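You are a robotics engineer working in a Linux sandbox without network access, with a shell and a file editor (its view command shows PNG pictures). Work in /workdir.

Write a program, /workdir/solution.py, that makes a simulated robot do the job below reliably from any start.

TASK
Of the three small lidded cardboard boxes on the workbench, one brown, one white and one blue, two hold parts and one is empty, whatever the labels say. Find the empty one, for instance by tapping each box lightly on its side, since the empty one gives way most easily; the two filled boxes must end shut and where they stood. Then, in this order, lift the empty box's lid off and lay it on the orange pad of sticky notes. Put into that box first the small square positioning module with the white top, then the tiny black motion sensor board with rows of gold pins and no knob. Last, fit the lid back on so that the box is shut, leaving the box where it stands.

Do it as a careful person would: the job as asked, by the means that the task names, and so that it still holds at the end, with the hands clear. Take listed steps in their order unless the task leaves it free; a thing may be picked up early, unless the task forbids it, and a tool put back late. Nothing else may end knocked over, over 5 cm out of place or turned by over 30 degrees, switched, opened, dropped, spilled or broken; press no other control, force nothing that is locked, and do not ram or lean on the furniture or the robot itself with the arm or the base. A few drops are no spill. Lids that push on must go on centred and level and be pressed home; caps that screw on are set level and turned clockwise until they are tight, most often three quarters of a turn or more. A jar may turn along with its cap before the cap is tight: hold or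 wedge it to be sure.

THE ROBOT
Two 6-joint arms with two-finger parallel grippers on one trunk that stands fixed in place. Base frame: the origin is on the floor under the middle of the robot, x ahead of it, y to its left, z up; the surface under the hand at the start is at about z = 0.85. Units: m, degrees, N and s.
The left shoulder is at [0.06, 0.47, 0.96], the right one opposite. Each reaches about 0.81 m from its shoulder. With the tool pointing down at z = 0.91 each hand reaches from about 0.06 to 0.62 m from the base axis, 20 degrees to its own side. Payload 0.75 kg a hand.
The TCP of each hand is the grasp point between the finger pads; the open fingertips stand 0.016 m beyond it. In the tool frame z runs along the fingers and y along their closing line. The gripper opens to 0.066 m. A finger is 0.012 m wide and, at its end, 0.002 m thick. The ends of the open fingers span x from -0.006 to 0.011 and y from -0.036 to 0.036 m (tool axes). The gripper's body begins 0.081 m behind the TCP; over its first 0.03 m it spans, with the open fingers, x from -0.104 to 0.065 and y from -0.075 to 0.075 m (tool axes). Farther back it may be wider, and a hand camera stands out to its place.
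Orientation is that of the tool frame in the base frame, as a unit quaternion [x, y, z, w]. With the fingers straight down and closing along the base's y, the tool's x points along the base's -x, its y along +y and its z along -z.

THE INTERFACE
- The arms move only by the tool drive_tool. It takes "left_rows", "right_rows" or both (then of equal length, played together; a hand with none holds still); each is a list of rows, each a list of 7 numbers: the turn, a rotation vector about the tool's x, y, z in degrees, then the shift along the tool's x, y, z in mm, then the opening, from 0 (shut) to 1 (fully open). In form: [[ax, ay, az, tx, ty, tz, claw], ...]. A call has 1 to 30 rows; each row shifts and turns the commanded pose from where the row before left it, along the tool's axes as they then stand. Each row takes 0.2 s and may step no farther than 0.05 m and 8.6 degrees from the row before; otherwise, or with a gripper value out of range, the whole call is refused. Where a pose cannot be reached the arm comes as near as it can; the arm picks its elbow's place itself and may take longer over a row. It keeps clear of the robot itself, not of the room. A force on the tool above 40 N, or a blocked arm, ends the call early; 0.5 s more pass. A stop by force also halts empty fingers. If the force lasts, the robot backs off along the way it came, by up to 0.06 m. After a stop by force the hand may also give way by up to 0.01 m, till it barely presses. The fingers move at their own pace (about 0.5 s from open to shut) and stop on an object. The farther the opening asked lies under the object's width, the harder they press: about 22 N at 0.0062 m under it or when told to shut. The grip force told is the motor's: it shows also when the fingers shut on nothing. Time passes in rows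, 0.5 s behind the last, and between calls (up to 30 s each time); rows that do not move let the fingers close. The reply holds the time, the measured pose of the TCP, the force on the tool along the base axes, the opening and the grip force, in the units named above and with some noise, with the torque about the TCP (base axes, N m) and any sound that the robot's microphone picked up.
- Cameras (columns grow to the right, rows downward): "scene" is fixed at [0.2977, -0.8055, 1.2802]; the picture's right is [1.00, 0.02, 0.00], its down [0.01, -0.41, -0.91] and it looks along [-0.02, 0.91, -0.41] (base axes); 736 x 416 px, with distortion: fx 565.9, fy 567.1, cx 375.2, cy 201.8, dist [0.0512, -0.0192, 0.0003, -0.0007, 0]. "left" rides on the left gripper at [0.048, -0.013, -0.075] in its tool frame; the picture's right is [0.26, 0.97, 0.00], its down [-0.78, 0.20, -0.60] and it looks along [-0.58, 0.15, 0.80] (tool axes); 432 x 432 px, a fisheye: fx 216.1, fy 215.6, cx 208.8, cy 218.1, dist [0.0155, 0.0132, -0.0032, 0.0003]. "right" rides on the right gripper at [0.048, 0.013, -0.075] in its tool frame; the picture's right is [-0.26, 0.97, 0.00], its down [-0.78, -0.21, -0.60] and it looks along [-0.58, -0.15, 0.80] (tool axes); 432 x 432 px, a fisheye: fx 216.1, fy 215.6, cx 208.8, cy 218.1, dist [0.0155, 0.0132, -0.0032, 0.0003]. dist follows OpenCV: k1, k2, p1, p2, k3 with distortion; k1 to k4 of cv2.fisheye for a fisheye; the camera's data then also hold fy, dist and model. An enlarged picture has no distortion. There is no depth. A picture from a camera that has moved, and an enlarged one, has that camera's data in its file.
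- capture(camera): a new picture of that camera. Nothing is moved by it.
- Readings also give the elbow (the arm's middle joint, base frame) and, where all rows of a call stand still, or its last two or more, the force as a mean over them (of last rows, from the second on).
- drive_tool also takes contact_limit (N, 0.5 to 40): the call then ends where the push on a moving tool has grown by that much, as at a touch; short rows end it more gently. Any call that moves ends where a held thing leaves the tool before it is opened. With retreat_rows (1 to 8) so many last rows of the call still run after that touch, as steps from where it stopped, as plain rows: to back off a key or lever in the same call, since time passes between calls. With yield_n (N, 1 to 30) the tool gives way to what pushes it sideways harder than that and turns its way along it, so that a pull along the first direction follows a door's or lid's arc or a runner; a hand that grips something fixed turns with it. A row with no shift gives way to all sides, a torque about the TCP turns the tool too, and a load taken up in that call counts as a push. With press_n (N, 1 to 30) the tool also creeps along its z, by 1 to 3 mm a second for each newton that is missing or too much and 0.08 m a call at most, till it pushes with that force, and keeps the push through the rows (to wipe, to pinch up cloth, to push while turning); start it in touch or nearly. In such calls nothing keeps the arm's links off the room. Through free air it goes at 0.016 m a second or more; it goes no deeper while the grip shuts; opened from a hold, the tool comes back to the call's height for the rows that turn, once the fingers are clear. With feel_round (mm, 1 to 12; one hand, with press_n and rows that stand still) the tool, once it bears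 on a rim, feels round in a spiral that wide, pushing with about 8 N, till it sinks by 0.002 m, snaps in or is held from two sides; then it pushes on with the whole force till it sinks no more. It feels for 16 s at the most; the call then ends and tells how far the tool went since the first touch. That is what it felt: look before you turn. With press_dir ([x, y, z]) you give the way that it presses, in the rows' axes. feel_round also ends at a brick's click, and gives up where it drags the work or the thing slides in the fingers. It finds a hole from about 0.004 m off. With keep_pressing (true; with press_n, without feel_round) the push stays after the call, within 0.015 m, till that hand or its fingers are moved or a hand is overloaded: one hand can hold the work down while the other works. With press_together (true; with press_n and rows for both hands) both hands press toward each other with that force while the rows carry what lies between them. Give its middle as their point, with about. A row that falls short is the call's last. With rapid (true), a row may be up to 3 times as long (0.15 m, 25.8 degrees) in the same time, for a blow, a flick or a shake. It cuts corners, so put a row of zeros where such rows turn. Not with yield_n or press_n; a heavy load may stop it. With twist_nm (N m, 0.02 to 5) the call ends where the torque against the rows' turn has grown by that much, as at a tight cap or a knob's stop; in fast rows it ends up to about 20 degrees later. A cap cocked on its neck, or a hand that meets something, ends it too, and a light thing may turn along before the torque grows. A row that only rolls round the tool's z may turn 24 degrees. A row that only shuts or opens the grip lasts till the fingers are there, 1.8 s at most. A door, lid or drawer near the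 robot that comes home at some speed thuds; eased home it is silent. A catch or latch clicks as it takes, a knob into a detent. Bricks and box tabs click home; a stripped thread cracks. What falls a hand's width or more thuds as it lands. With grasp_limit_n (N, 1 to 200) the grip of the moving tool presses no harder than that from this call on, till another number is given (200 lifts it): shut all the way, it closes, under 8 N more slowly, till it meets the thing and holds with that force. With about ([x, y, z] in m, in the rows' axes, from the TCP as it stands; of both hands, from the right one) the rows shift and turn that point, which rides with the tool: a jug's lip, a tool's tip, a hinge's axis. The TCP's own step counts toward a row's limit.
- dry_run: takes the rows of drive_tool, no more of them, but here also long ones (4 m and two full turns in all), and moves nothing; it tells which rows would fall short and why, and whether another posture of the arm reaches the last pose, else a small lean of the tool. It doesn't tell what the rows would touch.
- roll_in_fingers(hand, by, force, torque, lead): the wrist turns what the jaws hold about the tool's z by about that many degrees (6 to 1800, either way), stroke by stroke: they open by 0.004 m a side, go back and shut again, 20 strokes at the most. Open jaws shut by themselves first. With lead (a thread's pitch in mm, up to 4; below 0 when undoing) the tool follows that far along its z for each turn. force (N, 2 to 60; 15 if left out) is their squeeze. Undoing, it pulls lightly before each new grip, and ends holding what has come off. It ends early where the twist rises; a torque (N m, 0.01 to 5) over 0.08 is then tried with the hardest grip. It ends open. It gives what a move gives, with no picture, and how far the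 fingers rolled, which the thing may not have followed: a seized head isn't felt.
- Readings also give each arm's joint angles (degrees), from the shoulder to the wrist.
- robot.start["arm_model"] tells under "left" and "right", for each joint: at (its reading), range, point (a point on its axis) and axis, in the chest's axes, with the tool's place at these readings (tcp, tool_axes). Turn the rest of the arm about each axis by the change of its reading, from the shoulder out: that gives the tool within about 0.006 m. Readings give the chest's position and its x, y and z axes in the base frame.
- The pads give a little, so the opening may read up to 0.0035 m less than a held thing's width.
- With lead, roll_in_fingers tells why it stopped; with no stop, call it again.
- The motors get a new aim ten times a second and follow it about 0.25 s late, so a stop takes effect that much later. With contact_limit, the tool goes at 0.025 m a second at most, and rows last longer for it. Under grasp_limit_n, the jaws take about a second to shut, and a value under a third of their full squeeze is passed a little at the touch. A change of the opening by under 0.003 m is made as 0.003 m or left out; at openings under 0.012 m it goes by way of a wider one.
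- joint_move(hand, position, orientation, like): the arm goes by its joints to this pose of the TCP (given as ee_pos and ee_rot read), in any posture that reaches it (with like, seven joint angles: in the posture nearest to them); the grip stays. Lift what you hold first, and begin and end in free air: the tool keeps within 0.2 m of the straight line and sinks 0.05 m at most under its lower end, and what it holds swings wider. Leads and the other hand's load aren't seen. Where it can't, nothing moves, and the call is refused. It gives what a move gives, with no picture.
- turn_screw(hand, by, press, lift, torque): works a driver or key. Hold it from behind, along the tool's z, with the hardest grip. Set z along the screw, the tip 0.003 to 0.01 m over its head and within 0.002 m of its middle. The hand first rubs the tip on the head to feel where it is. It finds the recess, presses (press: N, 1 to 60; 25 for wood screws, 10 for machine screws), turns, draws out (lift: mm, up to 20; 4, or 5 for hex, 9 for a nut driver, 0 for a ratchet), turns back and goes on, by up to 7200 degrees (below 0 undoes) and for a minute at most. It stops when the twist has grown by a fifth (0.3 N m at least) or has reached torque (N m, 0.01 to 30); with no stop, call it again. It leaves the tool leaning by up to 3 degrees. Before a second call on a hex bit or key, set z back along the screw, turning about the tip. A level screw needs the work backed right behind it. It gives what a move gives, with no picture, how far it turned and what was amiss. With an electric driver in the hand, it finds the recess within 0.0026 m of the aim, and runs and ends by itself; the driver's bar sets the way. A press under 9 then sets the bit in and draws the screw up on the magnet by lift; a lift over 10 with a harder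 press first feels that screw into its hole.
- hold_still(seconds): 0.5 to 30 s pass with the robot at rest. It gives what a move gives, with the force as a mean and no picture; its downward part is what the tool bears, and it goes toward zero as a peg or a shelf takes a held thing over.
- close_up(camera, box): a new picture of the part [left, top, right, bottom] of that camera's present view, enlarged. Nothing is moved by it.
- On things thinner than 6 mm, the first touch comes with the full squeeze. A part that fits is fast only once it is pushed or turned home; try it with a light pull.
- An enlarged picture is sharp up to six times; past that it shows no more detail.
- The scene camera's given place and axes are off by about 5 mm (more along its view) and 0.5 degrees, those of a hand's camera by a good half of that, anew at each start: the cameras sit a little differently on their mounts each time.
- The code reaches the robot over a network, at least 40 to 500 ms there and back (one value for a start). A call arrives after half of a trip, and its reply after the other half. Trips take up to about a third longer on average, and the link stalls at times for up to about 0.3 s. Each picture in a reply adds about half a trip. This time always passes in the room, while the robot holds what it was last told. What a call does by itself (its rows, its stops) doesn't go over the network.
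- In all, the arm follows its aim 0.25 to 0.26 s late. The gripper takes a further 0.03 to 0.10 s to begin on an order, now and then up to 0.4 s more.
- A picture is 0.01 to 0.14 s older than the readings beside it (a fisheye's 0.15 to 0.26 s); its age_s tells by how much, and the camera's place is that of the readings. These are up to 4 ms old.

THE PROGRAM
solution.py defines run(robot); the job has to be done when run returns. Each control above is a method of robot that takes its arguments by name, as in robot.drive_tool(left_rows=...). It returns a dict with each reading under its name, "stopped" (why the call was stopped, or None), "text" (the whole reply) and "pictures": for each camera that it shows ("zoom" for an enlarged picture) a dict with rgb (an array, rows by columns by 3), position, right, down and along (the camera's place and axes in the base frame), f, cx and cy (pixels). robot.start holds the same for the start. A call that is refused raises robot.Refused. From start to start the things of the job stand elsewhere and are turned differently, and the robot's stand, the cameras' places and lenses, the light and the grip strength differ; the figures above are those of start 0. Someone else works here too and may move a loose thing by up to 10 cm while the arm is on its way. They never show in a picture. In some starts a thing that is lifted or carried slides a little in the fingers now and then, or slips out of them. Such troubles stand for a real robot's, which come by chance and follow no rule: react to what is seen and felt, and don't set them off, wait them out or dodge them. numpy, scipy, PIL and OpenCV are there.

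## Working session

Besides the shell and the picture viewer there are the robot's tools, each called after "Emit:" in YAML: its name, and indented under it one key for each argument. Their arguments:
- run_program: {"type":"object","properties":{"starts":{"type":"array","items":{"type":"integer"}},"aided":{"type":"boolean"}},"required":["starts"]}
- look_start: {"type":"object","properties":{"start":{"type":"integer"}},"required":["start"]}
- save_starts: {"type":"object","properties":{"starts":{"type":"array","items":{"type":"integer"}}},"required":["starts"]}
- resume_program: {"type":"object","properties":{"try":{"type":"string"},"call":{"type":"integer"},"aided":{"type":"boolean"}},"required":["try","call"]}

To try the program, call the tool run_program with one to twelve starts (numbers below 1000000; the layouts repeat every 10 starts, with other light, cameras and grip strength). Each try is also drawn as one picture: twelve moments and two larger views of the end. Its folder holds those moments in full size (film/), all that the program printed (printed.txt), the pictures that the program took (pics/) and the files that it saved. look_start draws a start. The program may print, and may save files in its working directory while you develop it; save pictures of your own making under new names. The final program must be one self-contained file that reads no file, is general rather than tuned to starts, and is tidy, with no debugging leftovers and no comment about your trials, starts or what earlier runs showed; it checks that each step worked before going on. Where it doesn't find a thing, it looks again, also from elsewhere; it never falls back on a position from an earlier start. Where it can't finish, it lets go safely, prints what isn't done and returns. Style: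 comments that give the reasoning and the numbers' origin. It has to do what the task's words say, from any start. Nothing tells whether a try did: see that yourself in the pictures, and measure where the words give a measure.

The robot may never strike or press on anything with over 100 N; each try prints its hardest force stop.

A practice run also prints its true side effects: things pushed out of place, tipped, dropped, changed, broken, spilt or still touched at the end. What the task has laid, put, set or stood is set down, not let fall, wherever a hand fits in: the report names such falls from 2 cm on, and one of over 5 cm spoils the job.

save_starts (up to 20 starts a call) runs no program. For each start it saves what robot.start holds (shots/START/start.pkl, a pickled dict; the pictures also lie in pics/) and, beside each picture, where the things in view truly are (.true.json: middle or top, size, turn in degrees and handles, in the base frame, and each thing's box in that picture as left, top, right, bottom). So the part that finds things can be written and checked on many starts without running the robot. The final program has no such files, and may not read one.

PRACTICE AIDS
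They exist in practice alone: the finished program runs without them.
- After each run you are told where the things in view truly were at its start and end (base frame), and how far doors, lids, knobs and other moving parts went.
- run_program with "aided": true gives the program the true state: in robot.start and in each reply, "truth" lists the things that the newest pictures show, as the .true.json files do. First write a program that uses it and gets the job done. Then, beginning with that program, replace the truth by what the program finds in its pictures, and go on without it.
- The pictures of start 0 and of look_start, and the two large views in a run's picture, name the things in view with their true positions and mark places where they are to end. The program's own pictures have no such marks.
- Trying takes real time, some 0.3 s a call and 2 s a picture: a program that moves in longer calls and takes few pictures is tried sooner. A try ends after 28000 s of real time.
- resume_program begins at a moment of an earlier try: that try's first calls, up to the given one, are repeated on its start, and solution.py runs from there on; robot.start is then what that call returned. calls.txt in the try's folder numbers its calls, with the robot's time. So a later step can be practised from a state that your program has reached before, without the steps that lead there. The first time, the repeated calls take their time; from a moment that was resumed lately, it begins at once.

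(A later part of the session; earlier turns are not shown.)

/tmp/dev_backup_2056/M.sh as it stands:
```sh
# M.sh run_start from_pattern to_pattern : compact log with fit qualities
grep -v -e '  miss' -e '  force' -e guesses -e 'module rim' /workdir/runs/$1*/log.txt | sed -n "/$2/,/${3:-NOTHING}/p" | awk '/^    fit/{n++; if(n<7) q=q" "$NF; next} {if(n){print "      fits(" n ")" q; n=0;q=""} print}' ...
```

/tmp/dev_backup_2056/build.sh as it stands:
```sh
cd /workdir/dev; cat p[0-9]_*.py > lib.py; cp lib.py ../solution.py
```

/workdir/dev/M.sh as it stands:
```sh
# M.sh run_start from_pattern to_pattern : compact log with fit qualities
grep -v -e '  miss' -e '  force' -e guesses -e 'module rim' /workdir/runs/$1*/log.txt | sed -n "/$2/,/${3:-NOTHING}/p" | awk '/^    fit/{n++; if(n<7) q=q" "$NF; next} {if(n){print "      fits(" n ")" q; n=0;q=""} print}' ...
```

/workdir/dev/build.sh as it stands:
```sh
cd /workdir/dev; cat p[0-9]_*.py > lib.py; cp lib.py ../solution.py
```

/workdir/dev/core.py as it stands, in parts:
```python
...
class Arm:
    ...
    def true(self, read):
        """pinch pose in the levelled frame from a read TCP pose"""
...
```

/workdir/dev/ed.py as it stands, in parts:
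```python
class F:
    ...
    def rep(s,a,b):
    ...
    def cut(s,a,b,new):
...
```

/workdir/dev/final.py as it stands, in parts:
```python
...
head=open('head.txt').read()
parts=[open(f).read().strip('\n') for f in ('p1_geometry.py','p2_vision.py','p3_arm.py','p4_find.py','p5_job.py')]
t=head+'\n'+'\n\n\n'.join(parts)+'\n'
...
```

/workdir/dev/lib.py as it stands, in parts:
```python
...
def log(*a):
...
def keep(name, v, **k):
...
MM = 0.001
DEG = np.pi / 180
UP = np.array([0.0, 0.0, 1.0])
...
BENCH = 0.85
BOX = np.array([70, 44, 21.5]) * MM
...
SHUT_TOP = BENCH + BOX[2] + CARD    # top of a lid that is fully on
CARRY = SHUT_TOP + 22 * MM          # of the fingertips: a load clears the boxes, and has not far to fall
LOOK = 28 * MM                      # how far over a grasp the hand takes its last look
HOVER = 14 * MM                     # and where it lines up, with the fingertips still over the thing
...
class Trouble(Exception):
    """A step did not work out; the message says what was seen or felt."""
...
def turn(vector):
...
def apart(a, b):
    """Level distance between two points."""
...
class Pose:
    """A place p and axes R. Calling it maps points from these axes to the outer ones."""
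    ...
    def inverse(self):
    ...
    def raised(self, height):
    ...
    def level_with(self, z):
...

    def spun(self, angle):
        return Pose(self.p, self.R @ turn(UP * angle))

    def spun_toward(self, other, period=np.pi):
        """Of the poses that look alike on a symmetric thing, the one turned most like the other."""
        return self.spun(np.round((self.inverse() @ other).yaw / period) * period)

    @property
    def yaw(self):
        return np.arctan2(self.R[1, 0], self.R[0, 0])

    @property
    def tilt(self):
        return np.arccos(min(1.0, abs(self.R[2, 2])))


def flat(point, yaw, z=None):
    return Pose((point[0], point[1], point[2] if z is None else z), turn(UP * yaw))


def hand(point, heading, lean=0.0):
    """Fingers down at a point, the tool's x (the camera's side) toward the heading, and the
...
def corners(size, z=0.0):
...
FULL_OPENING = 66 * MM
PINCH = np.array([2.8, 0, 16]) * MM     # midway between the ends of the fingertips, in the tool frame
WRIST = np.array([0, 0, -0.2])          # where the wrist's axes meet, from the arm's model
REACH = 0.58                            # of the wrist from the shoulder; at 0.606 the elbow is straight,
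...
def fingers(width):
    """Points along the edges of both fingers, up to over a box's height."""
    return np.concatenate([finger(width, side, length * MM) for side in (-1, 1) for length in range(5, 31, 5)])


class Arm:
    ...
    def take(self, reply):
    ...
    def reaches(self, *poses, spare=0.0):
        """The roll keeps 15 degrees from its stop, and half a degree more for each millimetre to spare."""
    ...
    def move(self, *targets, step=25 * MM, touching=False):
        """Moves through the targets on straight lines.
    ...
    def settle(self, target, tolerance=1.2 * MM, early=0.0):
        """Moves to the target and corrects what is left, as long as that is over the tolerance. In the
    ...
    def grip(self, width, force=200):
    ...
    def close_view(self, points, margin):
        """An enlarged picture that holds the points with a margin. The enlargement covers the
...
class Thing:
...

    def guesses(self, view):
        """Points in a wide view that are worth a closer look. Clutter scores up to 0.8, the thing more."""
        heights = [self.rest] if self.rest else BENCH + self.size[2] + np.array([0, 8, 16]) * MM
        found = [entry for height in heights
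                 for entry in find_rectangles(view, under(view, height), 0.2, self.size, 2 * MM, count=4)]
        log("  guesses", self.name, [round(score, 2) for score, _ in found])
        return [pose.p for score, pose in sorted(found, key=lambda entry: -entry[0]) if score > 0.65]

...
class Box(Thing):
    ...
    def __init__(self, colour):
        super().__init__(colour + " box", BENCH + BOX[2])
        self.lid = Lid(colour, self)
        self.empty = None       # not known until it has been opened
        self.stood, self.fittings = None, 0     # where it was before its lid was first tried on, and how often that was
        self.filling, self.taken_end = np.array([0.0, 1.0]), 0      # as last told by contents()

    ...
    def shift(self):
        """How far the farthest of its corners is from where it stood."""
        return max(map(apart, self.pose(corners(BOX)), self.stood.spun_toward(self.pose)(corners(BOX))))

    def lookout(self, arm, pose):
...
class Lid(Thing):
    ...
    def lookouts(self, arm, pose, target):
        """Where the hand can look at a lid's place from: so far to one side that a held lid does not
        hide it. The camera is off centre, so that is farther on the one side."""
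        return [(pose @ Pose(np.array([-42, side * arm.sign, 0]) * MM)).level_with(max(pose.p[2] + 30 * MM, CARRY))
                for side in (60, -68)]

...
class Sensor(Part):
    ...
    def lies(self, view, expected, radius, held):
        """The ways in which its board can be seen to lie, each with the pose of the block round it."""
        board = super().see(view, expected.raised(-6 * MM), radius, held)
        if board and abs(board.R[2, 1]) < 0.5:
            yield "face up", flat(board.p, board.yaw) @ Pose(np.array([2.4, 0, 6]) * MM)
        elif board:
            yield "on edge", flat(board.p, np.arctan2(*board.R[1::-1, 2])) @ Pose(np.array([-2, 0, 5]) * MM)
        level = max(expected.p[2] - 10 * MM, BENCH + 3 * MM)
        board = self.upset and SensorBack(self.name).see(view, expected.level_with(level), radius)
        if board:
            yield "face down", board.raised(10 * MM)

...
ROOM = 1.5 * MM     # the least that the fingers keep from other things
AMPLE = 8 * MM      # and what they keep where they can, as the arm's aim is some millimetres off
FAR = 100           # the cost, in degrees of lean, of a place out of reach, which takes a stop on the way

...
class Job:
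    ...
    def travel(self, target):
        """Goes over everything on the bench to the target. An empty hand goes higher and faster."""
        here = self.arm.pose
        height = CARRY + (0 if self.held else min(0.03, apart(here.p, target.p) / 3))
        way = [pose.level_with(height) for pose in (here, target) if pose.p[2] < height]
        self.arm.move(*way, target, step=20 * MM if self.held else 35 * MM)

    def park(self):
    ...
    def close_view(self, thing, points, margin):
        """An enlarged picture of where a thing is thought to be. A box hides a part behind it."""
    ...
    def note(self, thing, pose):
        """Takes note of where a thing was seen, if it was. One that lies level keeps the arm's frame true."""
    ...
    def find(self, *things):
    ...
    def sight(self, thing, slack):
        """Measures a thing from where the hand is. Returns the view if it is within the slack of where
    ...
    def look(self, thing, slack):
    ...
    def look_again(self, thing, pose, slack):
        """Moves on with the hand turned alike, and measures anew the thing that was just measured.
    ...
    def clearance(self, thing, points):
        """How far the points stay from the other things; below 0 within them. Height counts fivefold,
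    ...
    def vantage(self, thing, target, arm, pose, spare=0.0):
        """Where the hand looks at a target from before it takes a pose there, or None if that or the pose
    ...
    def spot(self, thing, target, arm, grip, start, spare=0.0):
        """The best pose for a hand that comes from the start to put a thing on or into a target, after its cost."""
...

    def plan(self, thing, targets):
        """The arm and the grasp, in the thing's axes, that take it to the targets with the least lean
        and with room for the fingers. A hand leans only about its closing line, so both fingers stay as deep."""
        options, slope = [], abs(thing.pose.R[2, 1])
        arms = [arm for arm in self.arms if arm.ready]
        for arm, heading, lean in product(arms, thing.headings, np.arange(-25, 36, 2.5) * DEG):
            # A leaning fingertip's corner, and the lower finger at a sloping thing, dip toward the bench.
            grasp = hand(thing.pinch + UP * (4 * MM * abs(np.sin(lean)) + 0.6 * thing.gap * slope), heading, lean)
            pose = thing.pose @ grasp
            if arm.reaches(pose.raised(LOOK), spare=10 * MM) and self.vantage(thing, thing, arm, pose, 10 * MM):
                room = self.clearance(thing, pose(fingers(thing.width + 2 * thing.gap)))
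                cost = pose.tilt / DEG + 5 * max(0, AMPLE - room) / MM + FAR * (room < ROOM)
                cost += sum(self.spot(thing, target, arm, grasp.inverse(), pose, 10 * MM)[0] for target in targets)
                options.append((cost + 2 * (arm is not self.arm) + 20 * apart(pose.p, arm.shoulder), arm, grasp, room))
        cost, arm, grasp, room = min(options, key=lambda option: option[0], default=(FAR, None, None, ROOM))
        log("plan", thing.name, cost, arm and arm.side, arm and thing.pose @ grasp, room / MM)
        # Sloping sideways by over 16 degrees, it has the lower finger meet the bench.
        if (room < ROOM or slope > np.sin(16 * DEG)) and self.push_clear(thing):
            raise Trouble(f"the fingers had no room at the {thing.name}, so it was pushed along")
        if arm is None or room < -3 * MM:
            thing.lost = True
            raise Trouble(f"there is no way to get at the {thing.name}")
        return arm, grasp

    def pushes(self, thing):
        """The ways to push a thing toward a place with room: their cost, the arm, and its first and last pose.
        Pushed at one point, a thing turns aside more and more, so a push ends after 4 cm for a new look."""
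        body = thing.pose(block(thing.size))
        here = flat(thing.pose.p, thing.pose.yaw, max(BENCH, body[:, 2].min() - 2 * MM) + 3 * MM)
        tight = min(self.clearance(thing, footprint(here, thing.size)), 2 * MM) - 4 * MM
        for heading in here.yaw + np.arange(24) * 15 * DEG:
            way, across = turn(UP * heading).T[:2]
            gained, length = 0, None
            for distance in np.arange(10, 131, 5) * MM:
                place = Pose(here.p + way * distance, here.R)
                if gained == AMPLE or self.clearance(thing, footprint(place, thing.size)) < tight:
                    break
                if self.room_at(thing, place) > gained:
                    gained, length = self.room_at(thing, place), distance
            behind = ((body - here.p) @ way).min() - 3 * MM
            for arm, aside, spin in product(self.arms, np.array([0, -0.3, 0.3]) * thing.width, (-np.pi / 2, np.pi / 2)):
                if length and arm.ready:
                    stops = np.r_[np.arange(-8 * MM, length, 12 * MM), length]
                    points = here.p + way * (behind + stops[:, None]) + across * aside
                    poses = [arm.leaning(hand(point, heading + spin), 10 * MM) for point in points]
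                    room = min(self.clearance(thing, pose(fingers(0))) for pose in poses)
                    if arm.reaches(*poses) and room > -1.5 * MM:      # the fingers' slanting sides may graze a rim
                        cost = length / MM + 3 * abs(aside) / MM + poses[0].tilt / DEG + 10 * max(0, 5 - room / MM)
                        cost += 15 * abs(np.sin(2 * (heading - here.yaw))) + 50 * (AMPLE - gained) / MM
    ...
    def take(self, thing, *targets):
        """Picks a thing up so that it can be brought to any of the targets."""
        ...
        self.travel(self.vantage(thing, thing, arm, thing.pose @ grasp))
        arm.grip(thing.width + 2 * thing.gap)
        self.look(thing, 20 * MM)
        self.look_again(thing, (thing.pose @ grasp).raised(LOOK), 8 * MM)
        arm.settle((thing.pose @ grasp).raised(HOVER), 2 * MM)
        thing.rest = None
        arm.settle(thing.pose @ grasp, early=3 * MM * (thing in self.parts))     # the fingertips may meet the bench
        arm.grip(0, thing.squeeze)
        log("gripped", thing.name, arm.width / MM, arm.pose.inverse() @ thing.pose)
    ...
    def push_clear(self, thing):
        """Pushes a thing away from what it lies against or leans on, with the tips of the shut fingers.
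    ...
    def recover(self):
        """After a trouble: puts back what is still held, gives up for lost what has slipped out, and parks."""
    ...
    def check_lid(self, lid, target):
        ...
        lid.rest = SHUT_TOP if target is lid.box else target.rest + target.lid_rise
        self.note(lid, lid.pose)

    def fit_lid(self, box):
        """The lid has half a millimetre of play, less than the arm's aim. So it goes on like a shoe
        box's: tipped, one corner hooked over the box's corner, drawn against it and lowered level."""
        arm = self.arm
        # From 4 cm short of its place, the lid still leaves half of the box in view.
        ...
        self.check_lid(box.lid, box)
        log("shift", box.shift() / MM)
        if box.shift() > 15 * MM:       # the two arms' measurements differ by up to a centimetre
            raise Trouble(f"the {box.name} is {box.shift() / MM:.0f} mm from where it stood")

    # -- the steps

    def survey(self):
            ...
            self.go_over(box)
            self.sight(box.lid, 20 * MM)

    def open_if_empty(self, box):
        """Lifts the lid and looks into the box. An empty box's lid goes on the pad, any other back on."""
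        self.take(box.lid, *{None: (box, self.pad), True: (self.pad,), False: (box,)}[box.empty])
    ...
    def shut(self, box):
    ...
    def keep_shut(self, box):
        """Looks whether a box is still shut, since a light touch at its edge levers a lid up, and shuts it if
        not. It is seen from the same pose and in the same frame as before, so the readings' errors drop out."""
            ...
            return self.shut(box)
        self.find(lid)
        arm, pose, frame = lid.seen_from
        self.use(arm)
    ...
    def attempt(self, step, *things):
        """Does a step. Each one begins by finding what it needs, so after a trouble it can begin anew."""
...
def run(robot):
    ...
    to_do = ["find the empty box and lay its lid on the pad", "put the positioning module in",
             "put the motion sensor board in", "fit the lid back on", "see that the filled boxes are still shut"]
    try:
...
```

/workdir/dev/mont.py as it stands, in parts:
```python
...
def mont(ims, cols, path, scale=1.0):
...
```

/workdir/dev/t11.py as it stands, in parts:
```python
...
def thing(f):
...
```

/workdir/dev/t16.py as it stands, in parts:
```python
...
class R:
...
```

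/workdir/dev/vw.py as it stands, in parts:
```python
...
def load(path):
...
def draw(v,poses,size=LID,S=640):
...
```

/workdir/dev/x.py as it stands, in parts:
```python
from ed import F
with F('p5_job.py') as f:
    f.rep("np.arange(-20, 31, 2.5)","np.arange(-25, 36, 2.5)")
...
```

```bash
cd /workdir/dev && sh M.sh 080_start275 PLACE | grep -v "^  view\|waiting\|fits(" | head -70; ls ../runs/080_start275/views | tail -40 | tr '\n' ' '
```

```text
PLACE white lid <[287.9 -59.4 871. ] yaw 81.8 tilt [27.7 -3.8]> left
PLACE blue lid <[250.4 -58.9 873. ] yaw 90.7 tilt [0. 0.]> right
PLACE brown lid <[277. 102. 873.] yaw 89.4 tilt [0. 0.]> left
PLACE pad <[ 243.1 -166.   860. ] yaw 70.9 tilt [0. 0.]> right
PLACE white box <[374.1 -57.  871.5] yaw 88.3 tilt [0. 0.]> left
STEP shut white box 613.70
plan white lid 42.07 right <[286.  -59.2 867.6] yaw 81.8 tilt [-27.7   3.8]> 8.77
push white lid right <[ 280.2 -114.   853.1] yaw 156.8 tilt [0. 0.]> <[299.1 -69.8 853.1] yaw 156.8 tilt [0. 0.]>
  note white lid <[292.6 -63.2 868. ] yaw 83.5 tilt [28.4 -2.9]> right
TROUBLE the fingers had no room at the white lid, so it was pushed along
STEP shut white box 649.50
  note white lid <[302.4 -33.3 868.2] yaw 69.0 tilt [26.8 -9.7]> right
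plan white lid 188.79 right <[301.7 -33.  866.9] yaw -130.1 tilt [-10.2  38.7]> 1.44
push white lid right <[298.6 -83.4 853. ] yaw -21.0 tilt [0. 0.]> <[315.8 -38.6 853. ] yaw -21.0 tilt [0. 0.]>
  note white lid <[303.4 -27.7 868.2] yaw 67.5 tilt [ 26.4 -10.4]> right
TROUBLE the fingers had no room at the white lid, so it was pushed along
STEP shut white box 716.00
  note white lid None left
  note white lid None left
  note white lid None left
  note white lid None left
  note white lid None left
  note white lid None left
  note white lid <[299.   12.5 871.5] yaw 81.8 tilt [30.6 -4.1]> left
plan white lid 48.63 left <[297.7  12.7 869.5] yaw 91.5 tilt [-31.6 -13.1]> 20.20
push white lid left <[263.8  17.6 853. ] yaw -98.2 tilt [0. 0.]> <[286.6  14.3 853. ] yaw -98.2 tilt [0. 0.]>
  note white lid <[299.3   9.9 869.8] yaw 83.0 tilt [30.3 -4.2]> left
TROUBLE the left hand stays 19 mm off its aim
STEP shut white box 791.50
plan white lid 47.93 left <[298.   10.1 867.8] yaw 92.5 tilt [-31.  -13.1]> 18.69
push white lid left <[264.   14.2 853. ] yaw -97.0 tilt [0. 0.]> <[286.8  11.4 853. ] yaw -97.0 tilt [0. 0.]>
  note white lid <[302.2   5.  869.6] yaw 81.7 tilt [28.8 -4.2]> left
TROUBLE the left hand stays 20 mm off its aim
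015_scan_blue_lid.pk 016_wide.pk 017_scan_blue_lid.pk 018_scan_blue_lid.pk 019_wide.pk 020_scan_blue_lid.pk 021_scan_blue_lid.pk 022_scan_blue_lid.pk 023_scan_blue_lid.pk 024_look_blue_lid.pk 025_look_blue_lid.pk 026_wide.pk 027_scan_white_lid.pk 028_scan_white_lid.pk 029_scan_pad_of_sticky_notes.pk 030_scan_pad_of_sticky_notes.pk 031_scan_pad_of_sticky_notes.pk 032_scan_pad_of_sticky_notes.pk 033_wide.pk 034_scan_pad_of_sticky_notes.pk 035_look_blue_lid.pk 036_look_brown_lid.pk 037_wide.pk 038_scan_white_box.pk 039_scan_white_box.pk 040_scan_white_box.pk 041_look_white_lid.pk 042_wide.pk 043_scan_white_lid.pk 044_look_white_lid.pk 045_wide.pk 046_scan_white_lid.pk 047_scan_white_lid.pk 048_scan_white_lid.pk 049_scan_white_lid.pk 050_scan_white_lid.pk 051_scan_white_lid.pk 052_scan_white_lid.pk 053_look_white_lid.pk 054_look_white_lid.pk 
```

```bash
cd /workdir/dev && python3 -c "
from vw import *
ims=[]
for n in ('027','041','043','044','052','053'):
    f=glob.glob(f'../runs/080_start275/views/{n}*')[0]; v,k=load(f); ims.append(draw(v,[(k.get('expected'),(0,0,255))],S=450))
mont(ims,3,'m1.png')
"
```

```text
(no output)
```

View /workdir/dev/m1.png

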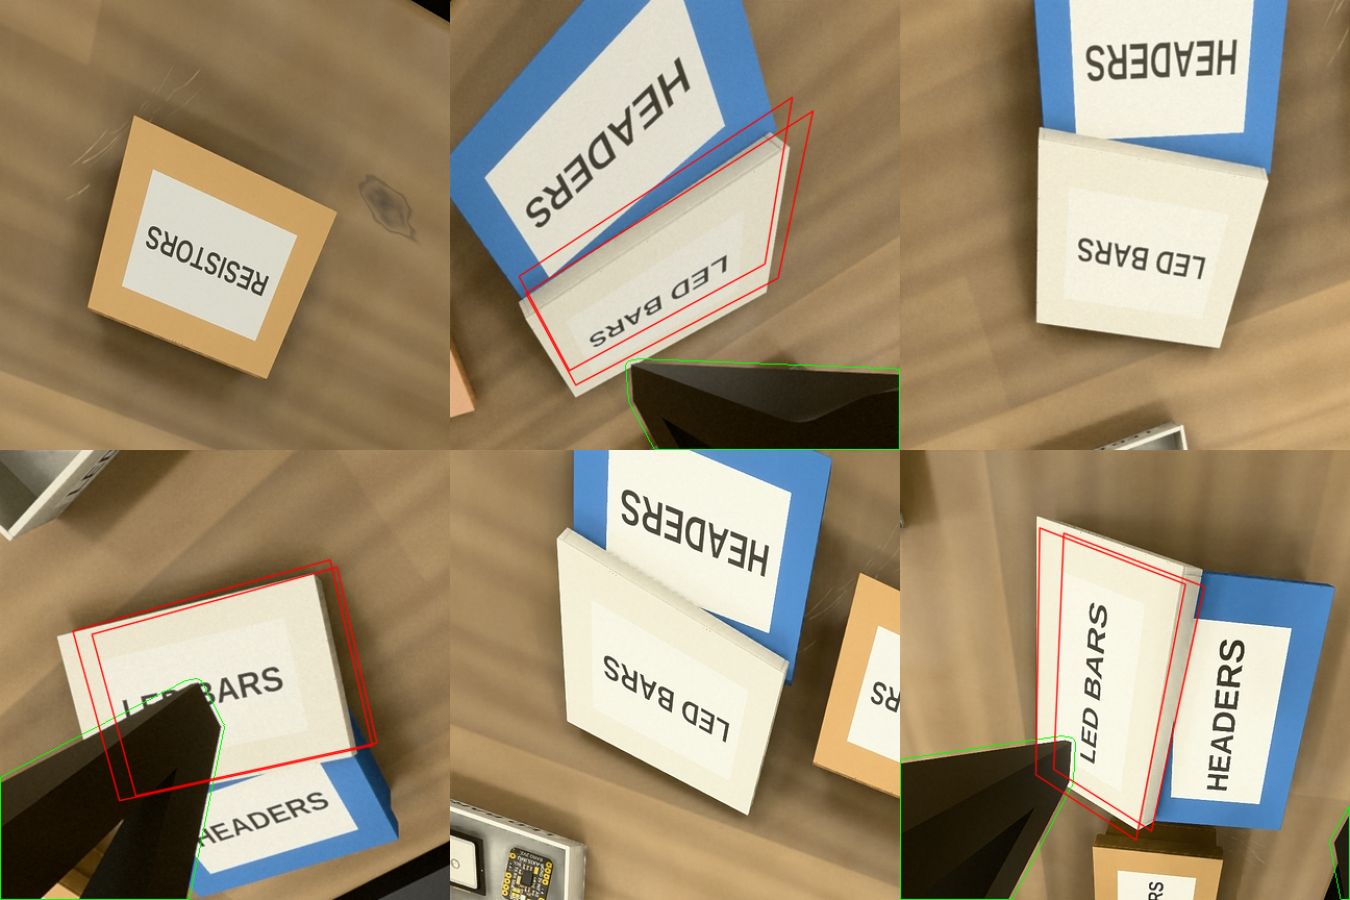

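```bash
cd /workdir/dev; cat t52.py; cat ed.py; cat e_drop.py | head -60
```

```text
# offline Monte Carlo: lid falls somewhere on its way; can the planner get it back?
import os; os.environ['OMP_NUM_THREADS']=os.environ['OPENBLAS_NUM_THREADS']='1'
from lib import *; import lib; from lay import layout; import pickle,time,sys,collections
from scipy.optimize import linprog
from multiprocessing import Pool
from t16 import R
PY={0:122,1:144,2:141,3:-22,4:-66,5:-21,6:-172,7:-9,8:-40,9:-57}
def make(n):
    j=Job(R(n)); L=layout(n)
    for a in j.arms: a.ready=True
    for b in j.boxes: b.lid.place(flat(L[b.name.split()[0]],np.pi/2))
    j.pad.place(flat(L['pad'],PY[n%10]*DEG))
    for p,k in zip(j.parts,('module','sensor')): p.place(flat(L[k],n*1.1))
    return j
def rest(j,lid,p,yaw):
    for it in range(30):
        g=np.stack(np.meshgrid(np.linspace(-.5,.5,38),np.linspace(-.5,.5,25),0),-1).reshape(-1,3)*LID
        base=flat(p,yaw,BENCH); w=base(g); h=np.zeros(len(g))
        for o in j.loose+j.boxes:
            if o is lid or o.lost: continue
            l=o.pose.inverse()(w); h=np.maximum(h,(abs(l[:,:2])<o.size[:2]/2).all(1)*(o.pose.p[2]-BENCH))
        a,b,c=linprog([0,0,1],A_ub=-np.c_[g[:,:2]+[1e-4,2e-4],np.ones(len(g))],b_ub=-h,bounds=[(None,None)]*3).x
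        if np.hypot(a,b)<np.tan(31*DEG): break
        p=p-base.R@unit(np.array([a,b,0]))*2*MM
    n=unit(np.array([-a,-b,1])); s=np.cross(UP,n); Rm=turn(s/np.sinc(np.arcsin(np.linalg.norm(s))/np.pi))
    return base.raised(c)@Pose(R=Rm)@Pose(UP*LID[2])
def case(k):
    rng=np.random.default_rng(k); j=make(k%10); box=j.boxes[0]; lid=box.lid; back=k//10%2
    box.empty=True; tg=box if back else j.pad
    if back:
        for p in j.parts: p.lost=True
        lid.rest=None; lid.place(j.pad.pose.raised(LID[2]).spun(np.pi/2*(k//20%2)))
    arm,grasp=j.plan(lid,[tg]); grip=grasp.inverse(); h=lid.pose@grasp; way=[h]
    for t in ([box] if back else [box,j.pad]):
        pose=j.spot(lid,t,arm,grip,way[-1])[1]
        if pose is None: continue
        way.append(j.vantage(lid,t,arm,pose))
    if pose is not None: way.append(pose)
    if len(way)<2: way.append(h)
    i=rng.integers(len(way)-1); u=rng.uniform(); q=way[i].moved(u*way[i].to(way[i+1]))@grip
    lid.rest=None; lid.pose=rest(j,lid,q.p+rng.normal(size=3)*[.007,.007,0],q.yaw+rng.normal()*12*DEG); j.arm=arm
    return j,lid,tg
def solve(j,lid,tg):
    out=[]
    def pc(t):
        _,arm,first,last=min(j.pushes(t),key=lambda p:p[0],default=(None,)*4)
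        if arm is None: return False
        t.pose=rest(j,t,t.pose.p+(last.p-first.p)-11*MM*unit(last.p-first.p),t.pose.yaw); out.append('push'); return True
    j.push_clear=pc
    for _ in range(7):
        try:
            arm,grasp=j.plan(lid,[tg]); room=j.clearance(lid,(lid.pose@grasp)(fingers(lid.width+2*lid.gap)))
            return out+['grasp'+(' tight' if room<ROOM else '')+(' steep' if abs(lid.pose.R[2,1])>np.sin(16*DEG) else '')]
        except Trouble as e:
            if 'pushed' not in str(e): return out+['NO WAY' if 'way' in str(e) else 'REACH']
    return out+['LOOP']
def one(k):
    j,lid,tg=case(k); p=lid.pose; t0=time.time(); r=solve(j,lid,tg); return k,' '.join(r),lib._fmt(p),time.time()-t0
if __name__=='__main__':
    with Pool(os.cpu_count()) as P: res=P.map(one,range(int(sys.argv[1])),4)
    pickle.dump(res,open('t52.pk','wb'))
    for c in collections.Counter(r[1] for r in res).most_common(): print(c)
    print('max t',max(r[3] for r in res))
class F:
    def __init__(s,n): s.n='/workdir/dev/'+n; s.t=open(s.n).read()
    def __enter__(s): return s
    def __exit__(s,*e):
        if e[0] is None: open(s.n,'w').write(s.t)
    def rep(s,a,b):
        assert s.t.count(a)==1,(s.t.count(a),a); s.t=s.t.replace(a,b)
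    def cut(s,a,b,new):
        assert s.t.count(a)==1,(s.t.count(a),a); i=s.t.index(a); j=s.t.index(b,i+len(a)) if b else len(s.t); s.t=s.t[:i]+new+s.t[j:]

RNG = np.random.default_rng(int(os.getcwd().split('start')[-1]) + 1000 * int(os.getcwd().split('/')[-1][:3]))
S = dict(count=None, budget=0)
_take, _send = Job.take, Arm.send
def take(self, thing, *targets):
    _take(self, thing, *targets)
    S['count'] = int(RNG.integers(0, 26)) if S['budget'] else None
def send(self, aims, **options):
    job = S['job']
    if S['count'] is None or not job.held or options:
        return _send(self, aims, **options)
    if len(aims) <= S['count'] or len(aims) > 27:
        S['count'] = max(0, S['count'] - len(aims))
        return _send(self, aims, **options)
    n, S['count'] = S['count'], None
    S['budget'] -= 1
    rows = []
    for k, aim in enumerate((aims + aims[-1:] * 3)[:n + 3]):
        step = self.aim.inverse() @ aim
        rows.append(np.r_[turn_vector(step.R) / DEG, step.p / MM, 0 if k < n else min(1, (self.width + 6 * MM) / FULL_OPENING)].tolist())
        self.aim = aim
    self.take(self.robot.drive_tool(**{self.side + "_rows": rows}))
    if self.reply["stopped"]: self.aim = self.read
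    log("DROP", job.held.name, self.pose)
    keep("dropped", self.close_view(flat(self.pose.p, 0, BENCH)(corners(np.array([.12, .12, 0]))), 0))
    self.move(self.pose.raised(8 * MM))
    raise Trouble("test drop")
Job.take, Arm.send = take, send

def run(robot):
    job = S['job'] = Job(robot)
    job.attempt(job.survey)
    box = job.boxes[0]
    for step, things in ((job.open_if_empty, (box,)), (job.put_in, (job.parts[0], box)), (job.put_in, (job.parts[1], box)), (job.shut, (box,))):
        S['budget'], missing = 2, 0
        for count in range(10):
            try:
                log("STEP", step.__name__, *[thing.name for thing in things], job.arm.reply["clock"])
                if count: job.recover()
                step(*things)
                break
            except Trouble as trouble:
                log("TROUBLE", trouble)
                missing += 'not found' in str(trouble) or 'no way' in str(trouble) or 'reach' in str(trouble)
                if missing: 
                    print("FAILED", step.__name__, things[0].name, trouble); job.recover(); break
        else:
            print("FAILED after 10", step.__name__, things[0].name); job.recover()
    job.recover()
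```

```bash
cd /workdir/dev && python3 - <<'EOF'
from ed import F
with F('p1_geometry.py') as f:
    f.rep('''        return np.arccos(min(1.0, abs(self.R[2, 2])))
''','''        return np.arccos(min(1.0, abs(self.R[2, 2])))

    @property
    def bank(self):
        """The sine of the slope along its y, which for a hand is the closing line."""
        return abs(self.R[2, 1])
''')
with F('p3_arm.py') as f:
    f.rep('''WRIST = np.array([0, 0, -0.2])  ''','''BODY = np.array([[x, y, -81] for x in (-104, 65) for y in (-75, 75)]) * MM - PINCH      # the gripper's front corners
WRIST = np.array([0, 0, -0.2])  ''')
    f.rep('''for length in range(5, 31, 5)])''','''for length in range(5, 41, 5)])''')
    f.rep('''"""Points along the edges of both fingers, up to over a box's height."""''','''"""Points along the edges of both fingers, up to over a box's height even where the hand is tipped."""''')
with F('p4_find.py') as f:
    f.rep('''    def guesses(self, view):
        """Points in a wide view that are worth''','''    @property
    def span(self):
        """How far the fingers open for it. On a slope they keep closer, or the lower one would meet the bench."""
        return self.width + 2 * self.gap * (1 - self.pose.bank)

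    def guesses(self, view):
        """Points in a wide view that are worth''')
    f.rep('''        return [(pose @ Pose(np.array([-42, side * arm.sign, 0]) * MM)).level_with(max(pose.p[2] + 30 * MM, CARRY))
                for side in (60, -68)]''','''        height = max(pose.p[2] + 30 * MM, CARRY) + 60 * MM * pose.bank
        return [(pose @ Pose(np.array([-42, side * arm.sign, 0]) * MM)).level_with(height) for side in (60, -68)]''')
    f.rep("abs(board.R[2, 1]) < 0.5","board.bank < 0.5")
with F('p5_job.py') as f:
    f.rep('''        height = CARRY + (0 if self.held else min(0.03, apart(here.p, target.p) / 3))
''','''        height = CARRY + (0 if self.held else min(0.03, apart(here.p, target.p) / 3))
        height += FULL_OPENING / 2 * max(here.bank, target.bank)        # for the lower finger
''')
    f.cut('''    def plan(self, thing, targets):''','''    def pushes(self, thing):''','''    def plan(self, thing, targets):
        """The arm and the grasp, in the thing's axes, that take it to the targets with the least lean and with
        room for the hand. The closing line slopes as the thing does, so both fingers go as deep."""
        options = []
        arms = [arm for arm in self.arms if arm.ready]
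        for arm, heading, lean in product(arms, thing.headings, np.arange(-25, 36, 2.5) * DEG):
            # A leaning fingertip's corner, and the lower finger at a sloping thing, dip toward the bench.
            grasp = hand(thing.pinch + UP * 4 * MM * (abs(np.sin(lean)) + thing.pose.bank), heading, lean)
            pose = thing.pose @ grasp
            if (pose(BODY)[:, 2].min() > SHUT_TOP + AMPLE and arm.reaches(thing.pose @ grasp.raised(LOOK), spare=10 * MM)
                    and self.vantage(thing, thing, arm, pose, 10 * MM)):
                room = self.clearance(thing, pose(fingers(thing.span)))
                cost = pose.tilt / DEG + 5 * max(0, AMPLE - room) / MM + FAR * (room < ROOM)
                cost += sum(self.spot(thing, target, arm, grasp.inverse(), pose, 10 * MM)[0] for target in targets)
                options.append((cost + 2 * (arm is not self.arm) + 20 * apart(pose.p, arm.shoulder), arm, grasp, room))
        cost, arm, grasp, room = min(options, key=lambda option: option[0], default=(FAR, None, None, -np.inf))
        log("plan", thing.name, cost, arm and arm.side, arm and thing.pose @ grasp, room / MM)
        # Pushing comes last, since a lid that lies on a box may have hooked it, and then takes it along.
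        if room < ROOM and (arm or thing.pose.tilt > 5 * DEG) and self.push_clear(thing):
            raise Trouble(f"the fingers had no room at the {thing.name}, so it was pushed along")
        if room < -3 * MM:
            thing.lost = True
            raise Trouble(f"there is no way to get at the {thing.name}")
        return arm, grasp

''')
    f.rep('''        arm.grip(thing.width + 2 * thing.gap)
        self.look(thing, 20 * MM)
        self.look_again(thing, (thing.pose @ grasp).raised(LOOK), 8 * MM)
        arm.settle((thing.pose @ grasp).raised(HOVER), 2 * MM)
        thing.rest = None
        arm.settle(thing.pose @ grasp, early=3 * MM * (thing in self.parts))     # the fingertips may meet the bench
''','''        arm.grip(thing.span)
        self.look(thing, 20 * MM)
        self.look_again(thing, thing.pose @ grasp.raised(LOOK), 8 * MM)
        arm.settle(thing.pose @ grasp.raised(HOVER), 2 * MM)
        thing.rest = None
        # At a part or a sloping lid, a fingertip may meet the bench a little early.
        arm.settle(thing.pose @ grasp, early=3 * MM if thing in self.parts else 4 * MM * thing.pose.bank)
''')
    f.rep('''            arm.grip(thing.width + 2 * thing.gap)
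            raise Trouble(f"the fingers did not''','''            arm.grip(thing.span)
            raise Trouble(f"the fingers did not''')
EOF
sh build.sh; cat lib.py e_res275.py > ../solution.py; sed -i 's/thing.width+2\*lid.gap/lid.span/; s/fingers(lid.width+2\*lid.gap)/fingers(lid.span)/' t52.py; nproc; time python3 t52.py 600
```

```text
2
('grasp', 383)
('grasp steep', 149)
('push grasp', 57)
('push push grasp', 8)
('push grasp steep', 3)
max t 3.0097312927246094
real	0m58.676s
user	1m55.081s
sys	0m0.424s
```

Emit:
resume_program:
  try: "079_start275"
  call: 322

```text
start 275: the program ran to its end; ended at 764 s after 186 calls; force stops 0; side effects: none; picture: runs/081_start275/film.png
truly, at the start (base frame, m): 
truly, at the end (base frame, m): box lid middle [0.378, -0.054, 0.869], turned -90.0 degrees; sticky notes middle [0.239, -0.156, 0.855], turned -21.0 degrees; positioning module middle [0.379, -0.071, 0.855], turned 90.0 degrees; parts box middle [0.379, -0.053, 0.861], turned -90.0 degrees; motion sensor board middle [0.378, -0.04, 0.858], turned -90.0 degrees; probe lead middle [0.542, 0.524, 0.857]; brass tip cleaner middle [0.56, -0.51, 0.863], turned -90.0 degrees; iron cord middle [0.551, -0.582, 0.857]; solder spool middle [0.57, -0.605, 0.888], turned to -0.0 degrees (shut 0.0, open 360.0); soldering iron middle [0.629, -0.425, 0.891], turned 0.0 degrees; solder reel stand middle [0.57, -0.605, 0.874], turned -90.0 degrees; probe lead middle [0.61, 0.495, 0.86]; box lid middle [0.28, 0.105, 0.869], turned -90.0 degrees; test probe middle [0.615, 0.365, 0.857], turned -90.0 degrees; parts box middle [0.28, 0.105, 0.861], turned -90.0 degrees; red lead middle [0.503, 0.145, 0.865]
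truly, parts that move: solder spool turns from 0 (shut) to 360 (open) degrees: -0 at the start, -0 to -0 on the way, -0 at the end; servo tester switch turns from -12 (shut) to 12 (open) degrees: -12 at the start, -12 to -12 on the way, -12 at the end; servo tester dial turns from -90 (shut) to 90 (open) degrees: 0 at the start, 0 to 0 on the way, 0 at the end; encoder knob turns from 0 (shut) to 360 (open) degrees: 0 at the start, 0 to 0 on the way, 0 at the end
Done
```

```bash
cd /workdir/dev; sh M.sh 081_start275 "STEP shut" | grep -v "^  view\|waiting\|fits(" | head -30; grep -n -A22 "^plan white" ../runs/081_start275/log.txt | grep -c miss; awk '/^plan white/{p=1} p&&/miss|gripped|regard/{print; n++} n>12{exit}' ../runs/081_start275/log.txt; python3 - <<'EOF'
import json,glob
print(json.dumps(json.load(open(sorted(glob.glob('/workdir/shots/*/pics/*scene*.true.json'))[0])))[:900] if glob.glob('/workdir/shots/*/pics/*scene*.true.json') else 'no shots')
EOF
grep -l truth e_*.py
```

```text
STEP shut white box 621.30
plan white lid 42.07 right <[285.8 -59.1 867.5] yaw 81.7 tilt [-27.7   3.7]> 11.88
  note white lid <[294.1 -61.2 874.3] yaw 84.8 tilt [28.7 -3.9]> right
  note white lid <[295.7 -60.7 873.9] yaw 84.6 tilt [28.6 -4.3]> right
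  again white lid <[ 0.6 -1.5  0.4] yaw -0.0 tilt [-0.4  0.1]>
gripped white lid 48.10 <[-0.   0.1 -5.1] yaw 0.2 tilt [-0.   0.2]>
regard white lid <[ 0.4  0.1 -0.5] yaw -0.2 tilt [-0.2  0.4]>
regard white lid <[ 0.  -0.1  0.1] yaw 0.1 tilt [-0. -0.]>
  note white box <[378.8 -57.7 869.3] yaw 90.4 tilt [ 0. -0.]> right
  note white box <[378.3 -58.4 871.3] yaw 90.6 tilt [0.1 0.2]> right
  again white box <[-0.5  0.4  0. ] yaw 0.3 tilt [0. 0.]>
roll right -6.44
regard white lid <[-0.  -0.  -0.1] yaw -0.0 tilt [ 0.  -0.1]>
  note white lid <[377.8 -58.1 874.1] yaw 90.7 tilt [ 0.3 -0.5]> right
check white lid <[0.1 0.9 1.1] yaw 0.5 tilt [-0.5 -0.3]> 1.57
  note white lid <[377.8 -58.1 874.1] yaw 90.7 tilt [ 0.3 -0.5]> right
shift 1.01
STEP keep_shut blue box 724.60
  note blue lid <[250.8 -58.9 873.2] yaw 91.1 tilt [-0.3 -0. ]> right
check blue lid <[-0.1 -0.2  0.2] yaw 0.0 tilt [-0.   0.3]> 0.30
  note blue lid <[250.8 -58.9 873.2] yaw 91.1 tilt [-0.3 -0. ]> right
STEP keep_shut brown box 737.80
  note brown lid <[277.1 102.  873.4] yaw 89.3 tilt [0.  0.1]> left
check brown lid <[-0.1 -0.   0.4] yaw 0.0 tilt [ 0.1 -0. ]> 0.49
  note brown lid <[277.1 102.  873.4] yaw 89.3 tilt [0.  0.1]> left
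2
  miss [ 1.6 -0.1  0.8] 0
  miss [-0.8  0.9  0.3] 0
  miss [-1.1 -0.6 -0.3] 0
  miss [-0.6 -1.4  2.5] 0
  miss [ 0.3 -0.9  2.6] 0
  miss [ 0.  -0.7  1.2] 0
  miss [ 0.3 -0.3  0.4] 0
gripped white lid 48.10 <[-0.   0.1 -5.1] yaw 0.2 tilt [-0.   0.2]>
  miss [-0.3  0.3 -0.2] 1
  miss [-0.3 -0.8  0.6] 0
regard white lid <[ 0.4  0.1 -0.5] yaw -0.2 tilt [-0.2  0.4]>
  miss [1.4 0.9 3.7] 0
regard white lid <[ 0.  -0.1  0.1] yaw 0.1 tilt [-0. -0.]>
{"time_s": 0.0, "things": [{"name": "box lid", "centre": [0.43, -0.017, 0.869], "size": [0.074, 0.048, 0.008], "yaw": -90.0, "tilt": 0, "foot_top_z": [0.865, 0.873], "box": [236, 291, 278, 332]}, {"name": "sticky notes", "centre": [0.384, -0.257, 0.855], "size": [0.076, 0.076, 0.01], "yaw": 122.0, "tilt": 0, "foot_top_z": [0.85, 0.86], "box": [263, 222, 326, 255]}, {"name": "positioning module", "centre": [0.415, 0.071, 0.853], "size": [0.022, 0.023, 0.006], "yaw": 20.0, "tilt": 0, "foot_top_z": [0.85, 0.856], "box": [255, 356, 280, 373]}, {"name": "parts box", "centre": [0.43, -0.017, 0.861], "size": [0.07, 0.044, 0.022], "yaw": -90.0, "tilt": 0, "foot_top_z": [0.85, 0.872], "box": [238, 329, 277, 342]}, {"name": "motion sensor board", "centre": [0.426, -0.13, 0.856], "size": [0.018, 0.023, 0.013], "yaw": 70.0, "tilt": 1, "foot_top_z": [0.85, 0.863], "box": [257, 270, 274, 282]}, {"name
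e_fit2.py
e_peek.py
```

```bash
cd /workdir/dev && python3 - <<'EOF'
from ed import F
with F('p4_find.py') as f:
    f.rep('''        self.stood, self.fittings = None, 0     # where it was before its lid was first tried on, and how often that was
''','''        self.stood, self.fittings = None, 0     # where it has to end, and how often its lid was tried on
''')
    f.rep('''        return max(map(apart, self.pose(corners(BOX)), self.stood.spun_toward(self.pose)(corners(BOX))))
''','''        stood = (self.stood or self.pose).spun_toward(self.pose)
        return max(map(apart, self.pose(corners(BOX)), stood(corners(BOX))))
''')
with F('p5_job.py') as f:
    f.rep('''FAR = 100 ''','''ASTRAY = 15 * MM    # the shift at which a box is slid back; the two arms' measurements differ by up to a centimetre
FAR = 100 ''')
    f.rep('''        self.note(lid, lid.pose)

''','''        self.note(lid, lid.pose)
        log("shift", lid.box.shift() / MM)
        if target is lid.box and target.shift() > ASTRAY:
            raise Trouble(f"the {target.name} is {target.shift() / MM:.0f} mm from where it stood")

''')
    f.cut('''        log("shift", box.shift() / MM)
''','''
    # -- the steps''','')
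    f.rep('''            self.sight(box.lid, 20 * MM)

''','''            self.sight(box.lid, 20 * MM)
            box.stood = box.pose

''')
    f.cut('''        """Looks whether a box is still shut, since''','''        self.find(lid)
        arm, pose, frame''','''        """Looks whether a box is still shut and in place, since a light touch at its edge levers a lid up, and
        shuts it anew if not. It is seen from the same pose and in the same frame as before, so the readings'
        errors drop out."""
        lid = box.lid
        if lid.rest != SHUT_TOP or box.shift() > ASTRAY:
            return self.shut(box)
''')
    f.rep('"see that the filled boxes are still shut"]','"see that the filled boxes are shut and in place"]')
EOF
cat > e_lean.py <<'EOF'

RNG = np.random.default_rng(int(os.getcwd().split('start')[-1]) + 1000 * int(os.getcwd().split('/')[-1][:3]))
class Spy:
    def __init__(self, robot): self._r, self.last = robot, []
    def __getattr__(self, n):
        a = getattr(self._r, n)
        if n != 'capture': return a
        def f(**k):
            r = a(**k); t = r.get('truth') or []
            self.last = t['things'] if isinstance(t, dict) else t
            return r
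        return f
def truth(job, robot, tag):
    seen = {}
    for cam in ('scene', job.arm.side):
        robot.capture(camera=cam)
        for t in robot.last:
            if t['name'] in ('box lid', 'parts box', 'sticky notes'):
                seen[t['name'].split()[-1], *np.round(np.array(t['centre']) * 1000).astype(int).tolist(), int(t['yaw']), int(t['tilt'])] = 1
    log('TRUTH', tag, *sorted(seen))
def run(robot):
    robot = Spy(robot)
    job = Job(robot); box = job.boxes[0]; lid = box.lid
    def drop():
        job.take(lid, box); arm = job.arm
        front = min(b.pose.p[0] for b in job.boxes) - 5 * MM
        for _ in range(500):
            t = [box, job.boxes[1], job.boxes[2], job.pad][RNG.choice(4, p=[.42, .42, .06, .1])]
            p = t.pose.p + turn(UP * RNG.uniform(0, 2 * np.pi))[0] * RNG.uniform(20, 65) * MM
            pose = (flat(p, (arm.pose @ job.grip).yaw + RNG.uniform(-1, 1) * 70 * DEG) @ job.grip.inverse()).level_with(CARRY)
            if p[0] > front and arm.reaches(pose): break
        job.travel(pose)
        arm.grip(FULL_OPENING)
        lid.pose, lid.lost, lid.upset, job.held, arm.load = arm.pose @ job.grip, True, True, None, None
        arm.move(arm.pose.raised(60 * MM) @ Pose([-.03, 0, 0]))
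        log('DROP', t.name, lid.pose)
        keep('dropped', arm.close_view(flat(lid.pose.p, 0, BENCH)(corners(np.array([.13, .13, 0]))), 0))
        truth(job, robot, 'dropped')
        job.park()
    try:
        job.attempt(job.survey)
        truth(job, robot, 'start')
        job.attempt(job.open_if_empty, box)
        global TRIES
        TRIES = 6
        for k in range(7):
            job.attempt(drop)
            job.attempt(job.open_if_empty, box)
            truth(job, robot, 'back')
        job.attempt(job.shut, box)
        for other in job.boxes[1:]:
            job.attempt(job.keep_shut, other)
        print("Done")
    except (Trouble, robot.Refused) as trouble:
        print("Giving up", trouble)
    job.recover()
EOF
sh build.sh; cat lib.py e_lean.py > ../solution.py; python3 -c "import ast;ast.parse(open('../solution.py').read())"; sed -n '/def check_lid/,/# -- the steps/p' p5_job.py | tail -12
```

```text
        arm.settle(at(6, depth, 13))
        arm.settle(at(1, depth, 13))
        # From here on it is drawn without a step back, and too far, so that it stays in touch while it
        # is lowered. The light box slides along, and is taken back.
        arm.move(at(-3, depth, 13), touching=True)
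        arm.move(*[at(-3 - 7 * k, depth + 2 * k ** 3, 13 * (1 - k)) for k in np.arange(1, 7) / 6], touching=True)
        arm.move(at(1, 5.5, 0, box.pose), step=4 * MM, touching=True)
        arm.move(at(1, 9, 0, box.pose), step=4 * MM, touching=True)     # 2.5 mm past home, to press it on
        self.release(14 * MM)
        self.check_lid(box.lid, box)

    # -- the steps
```

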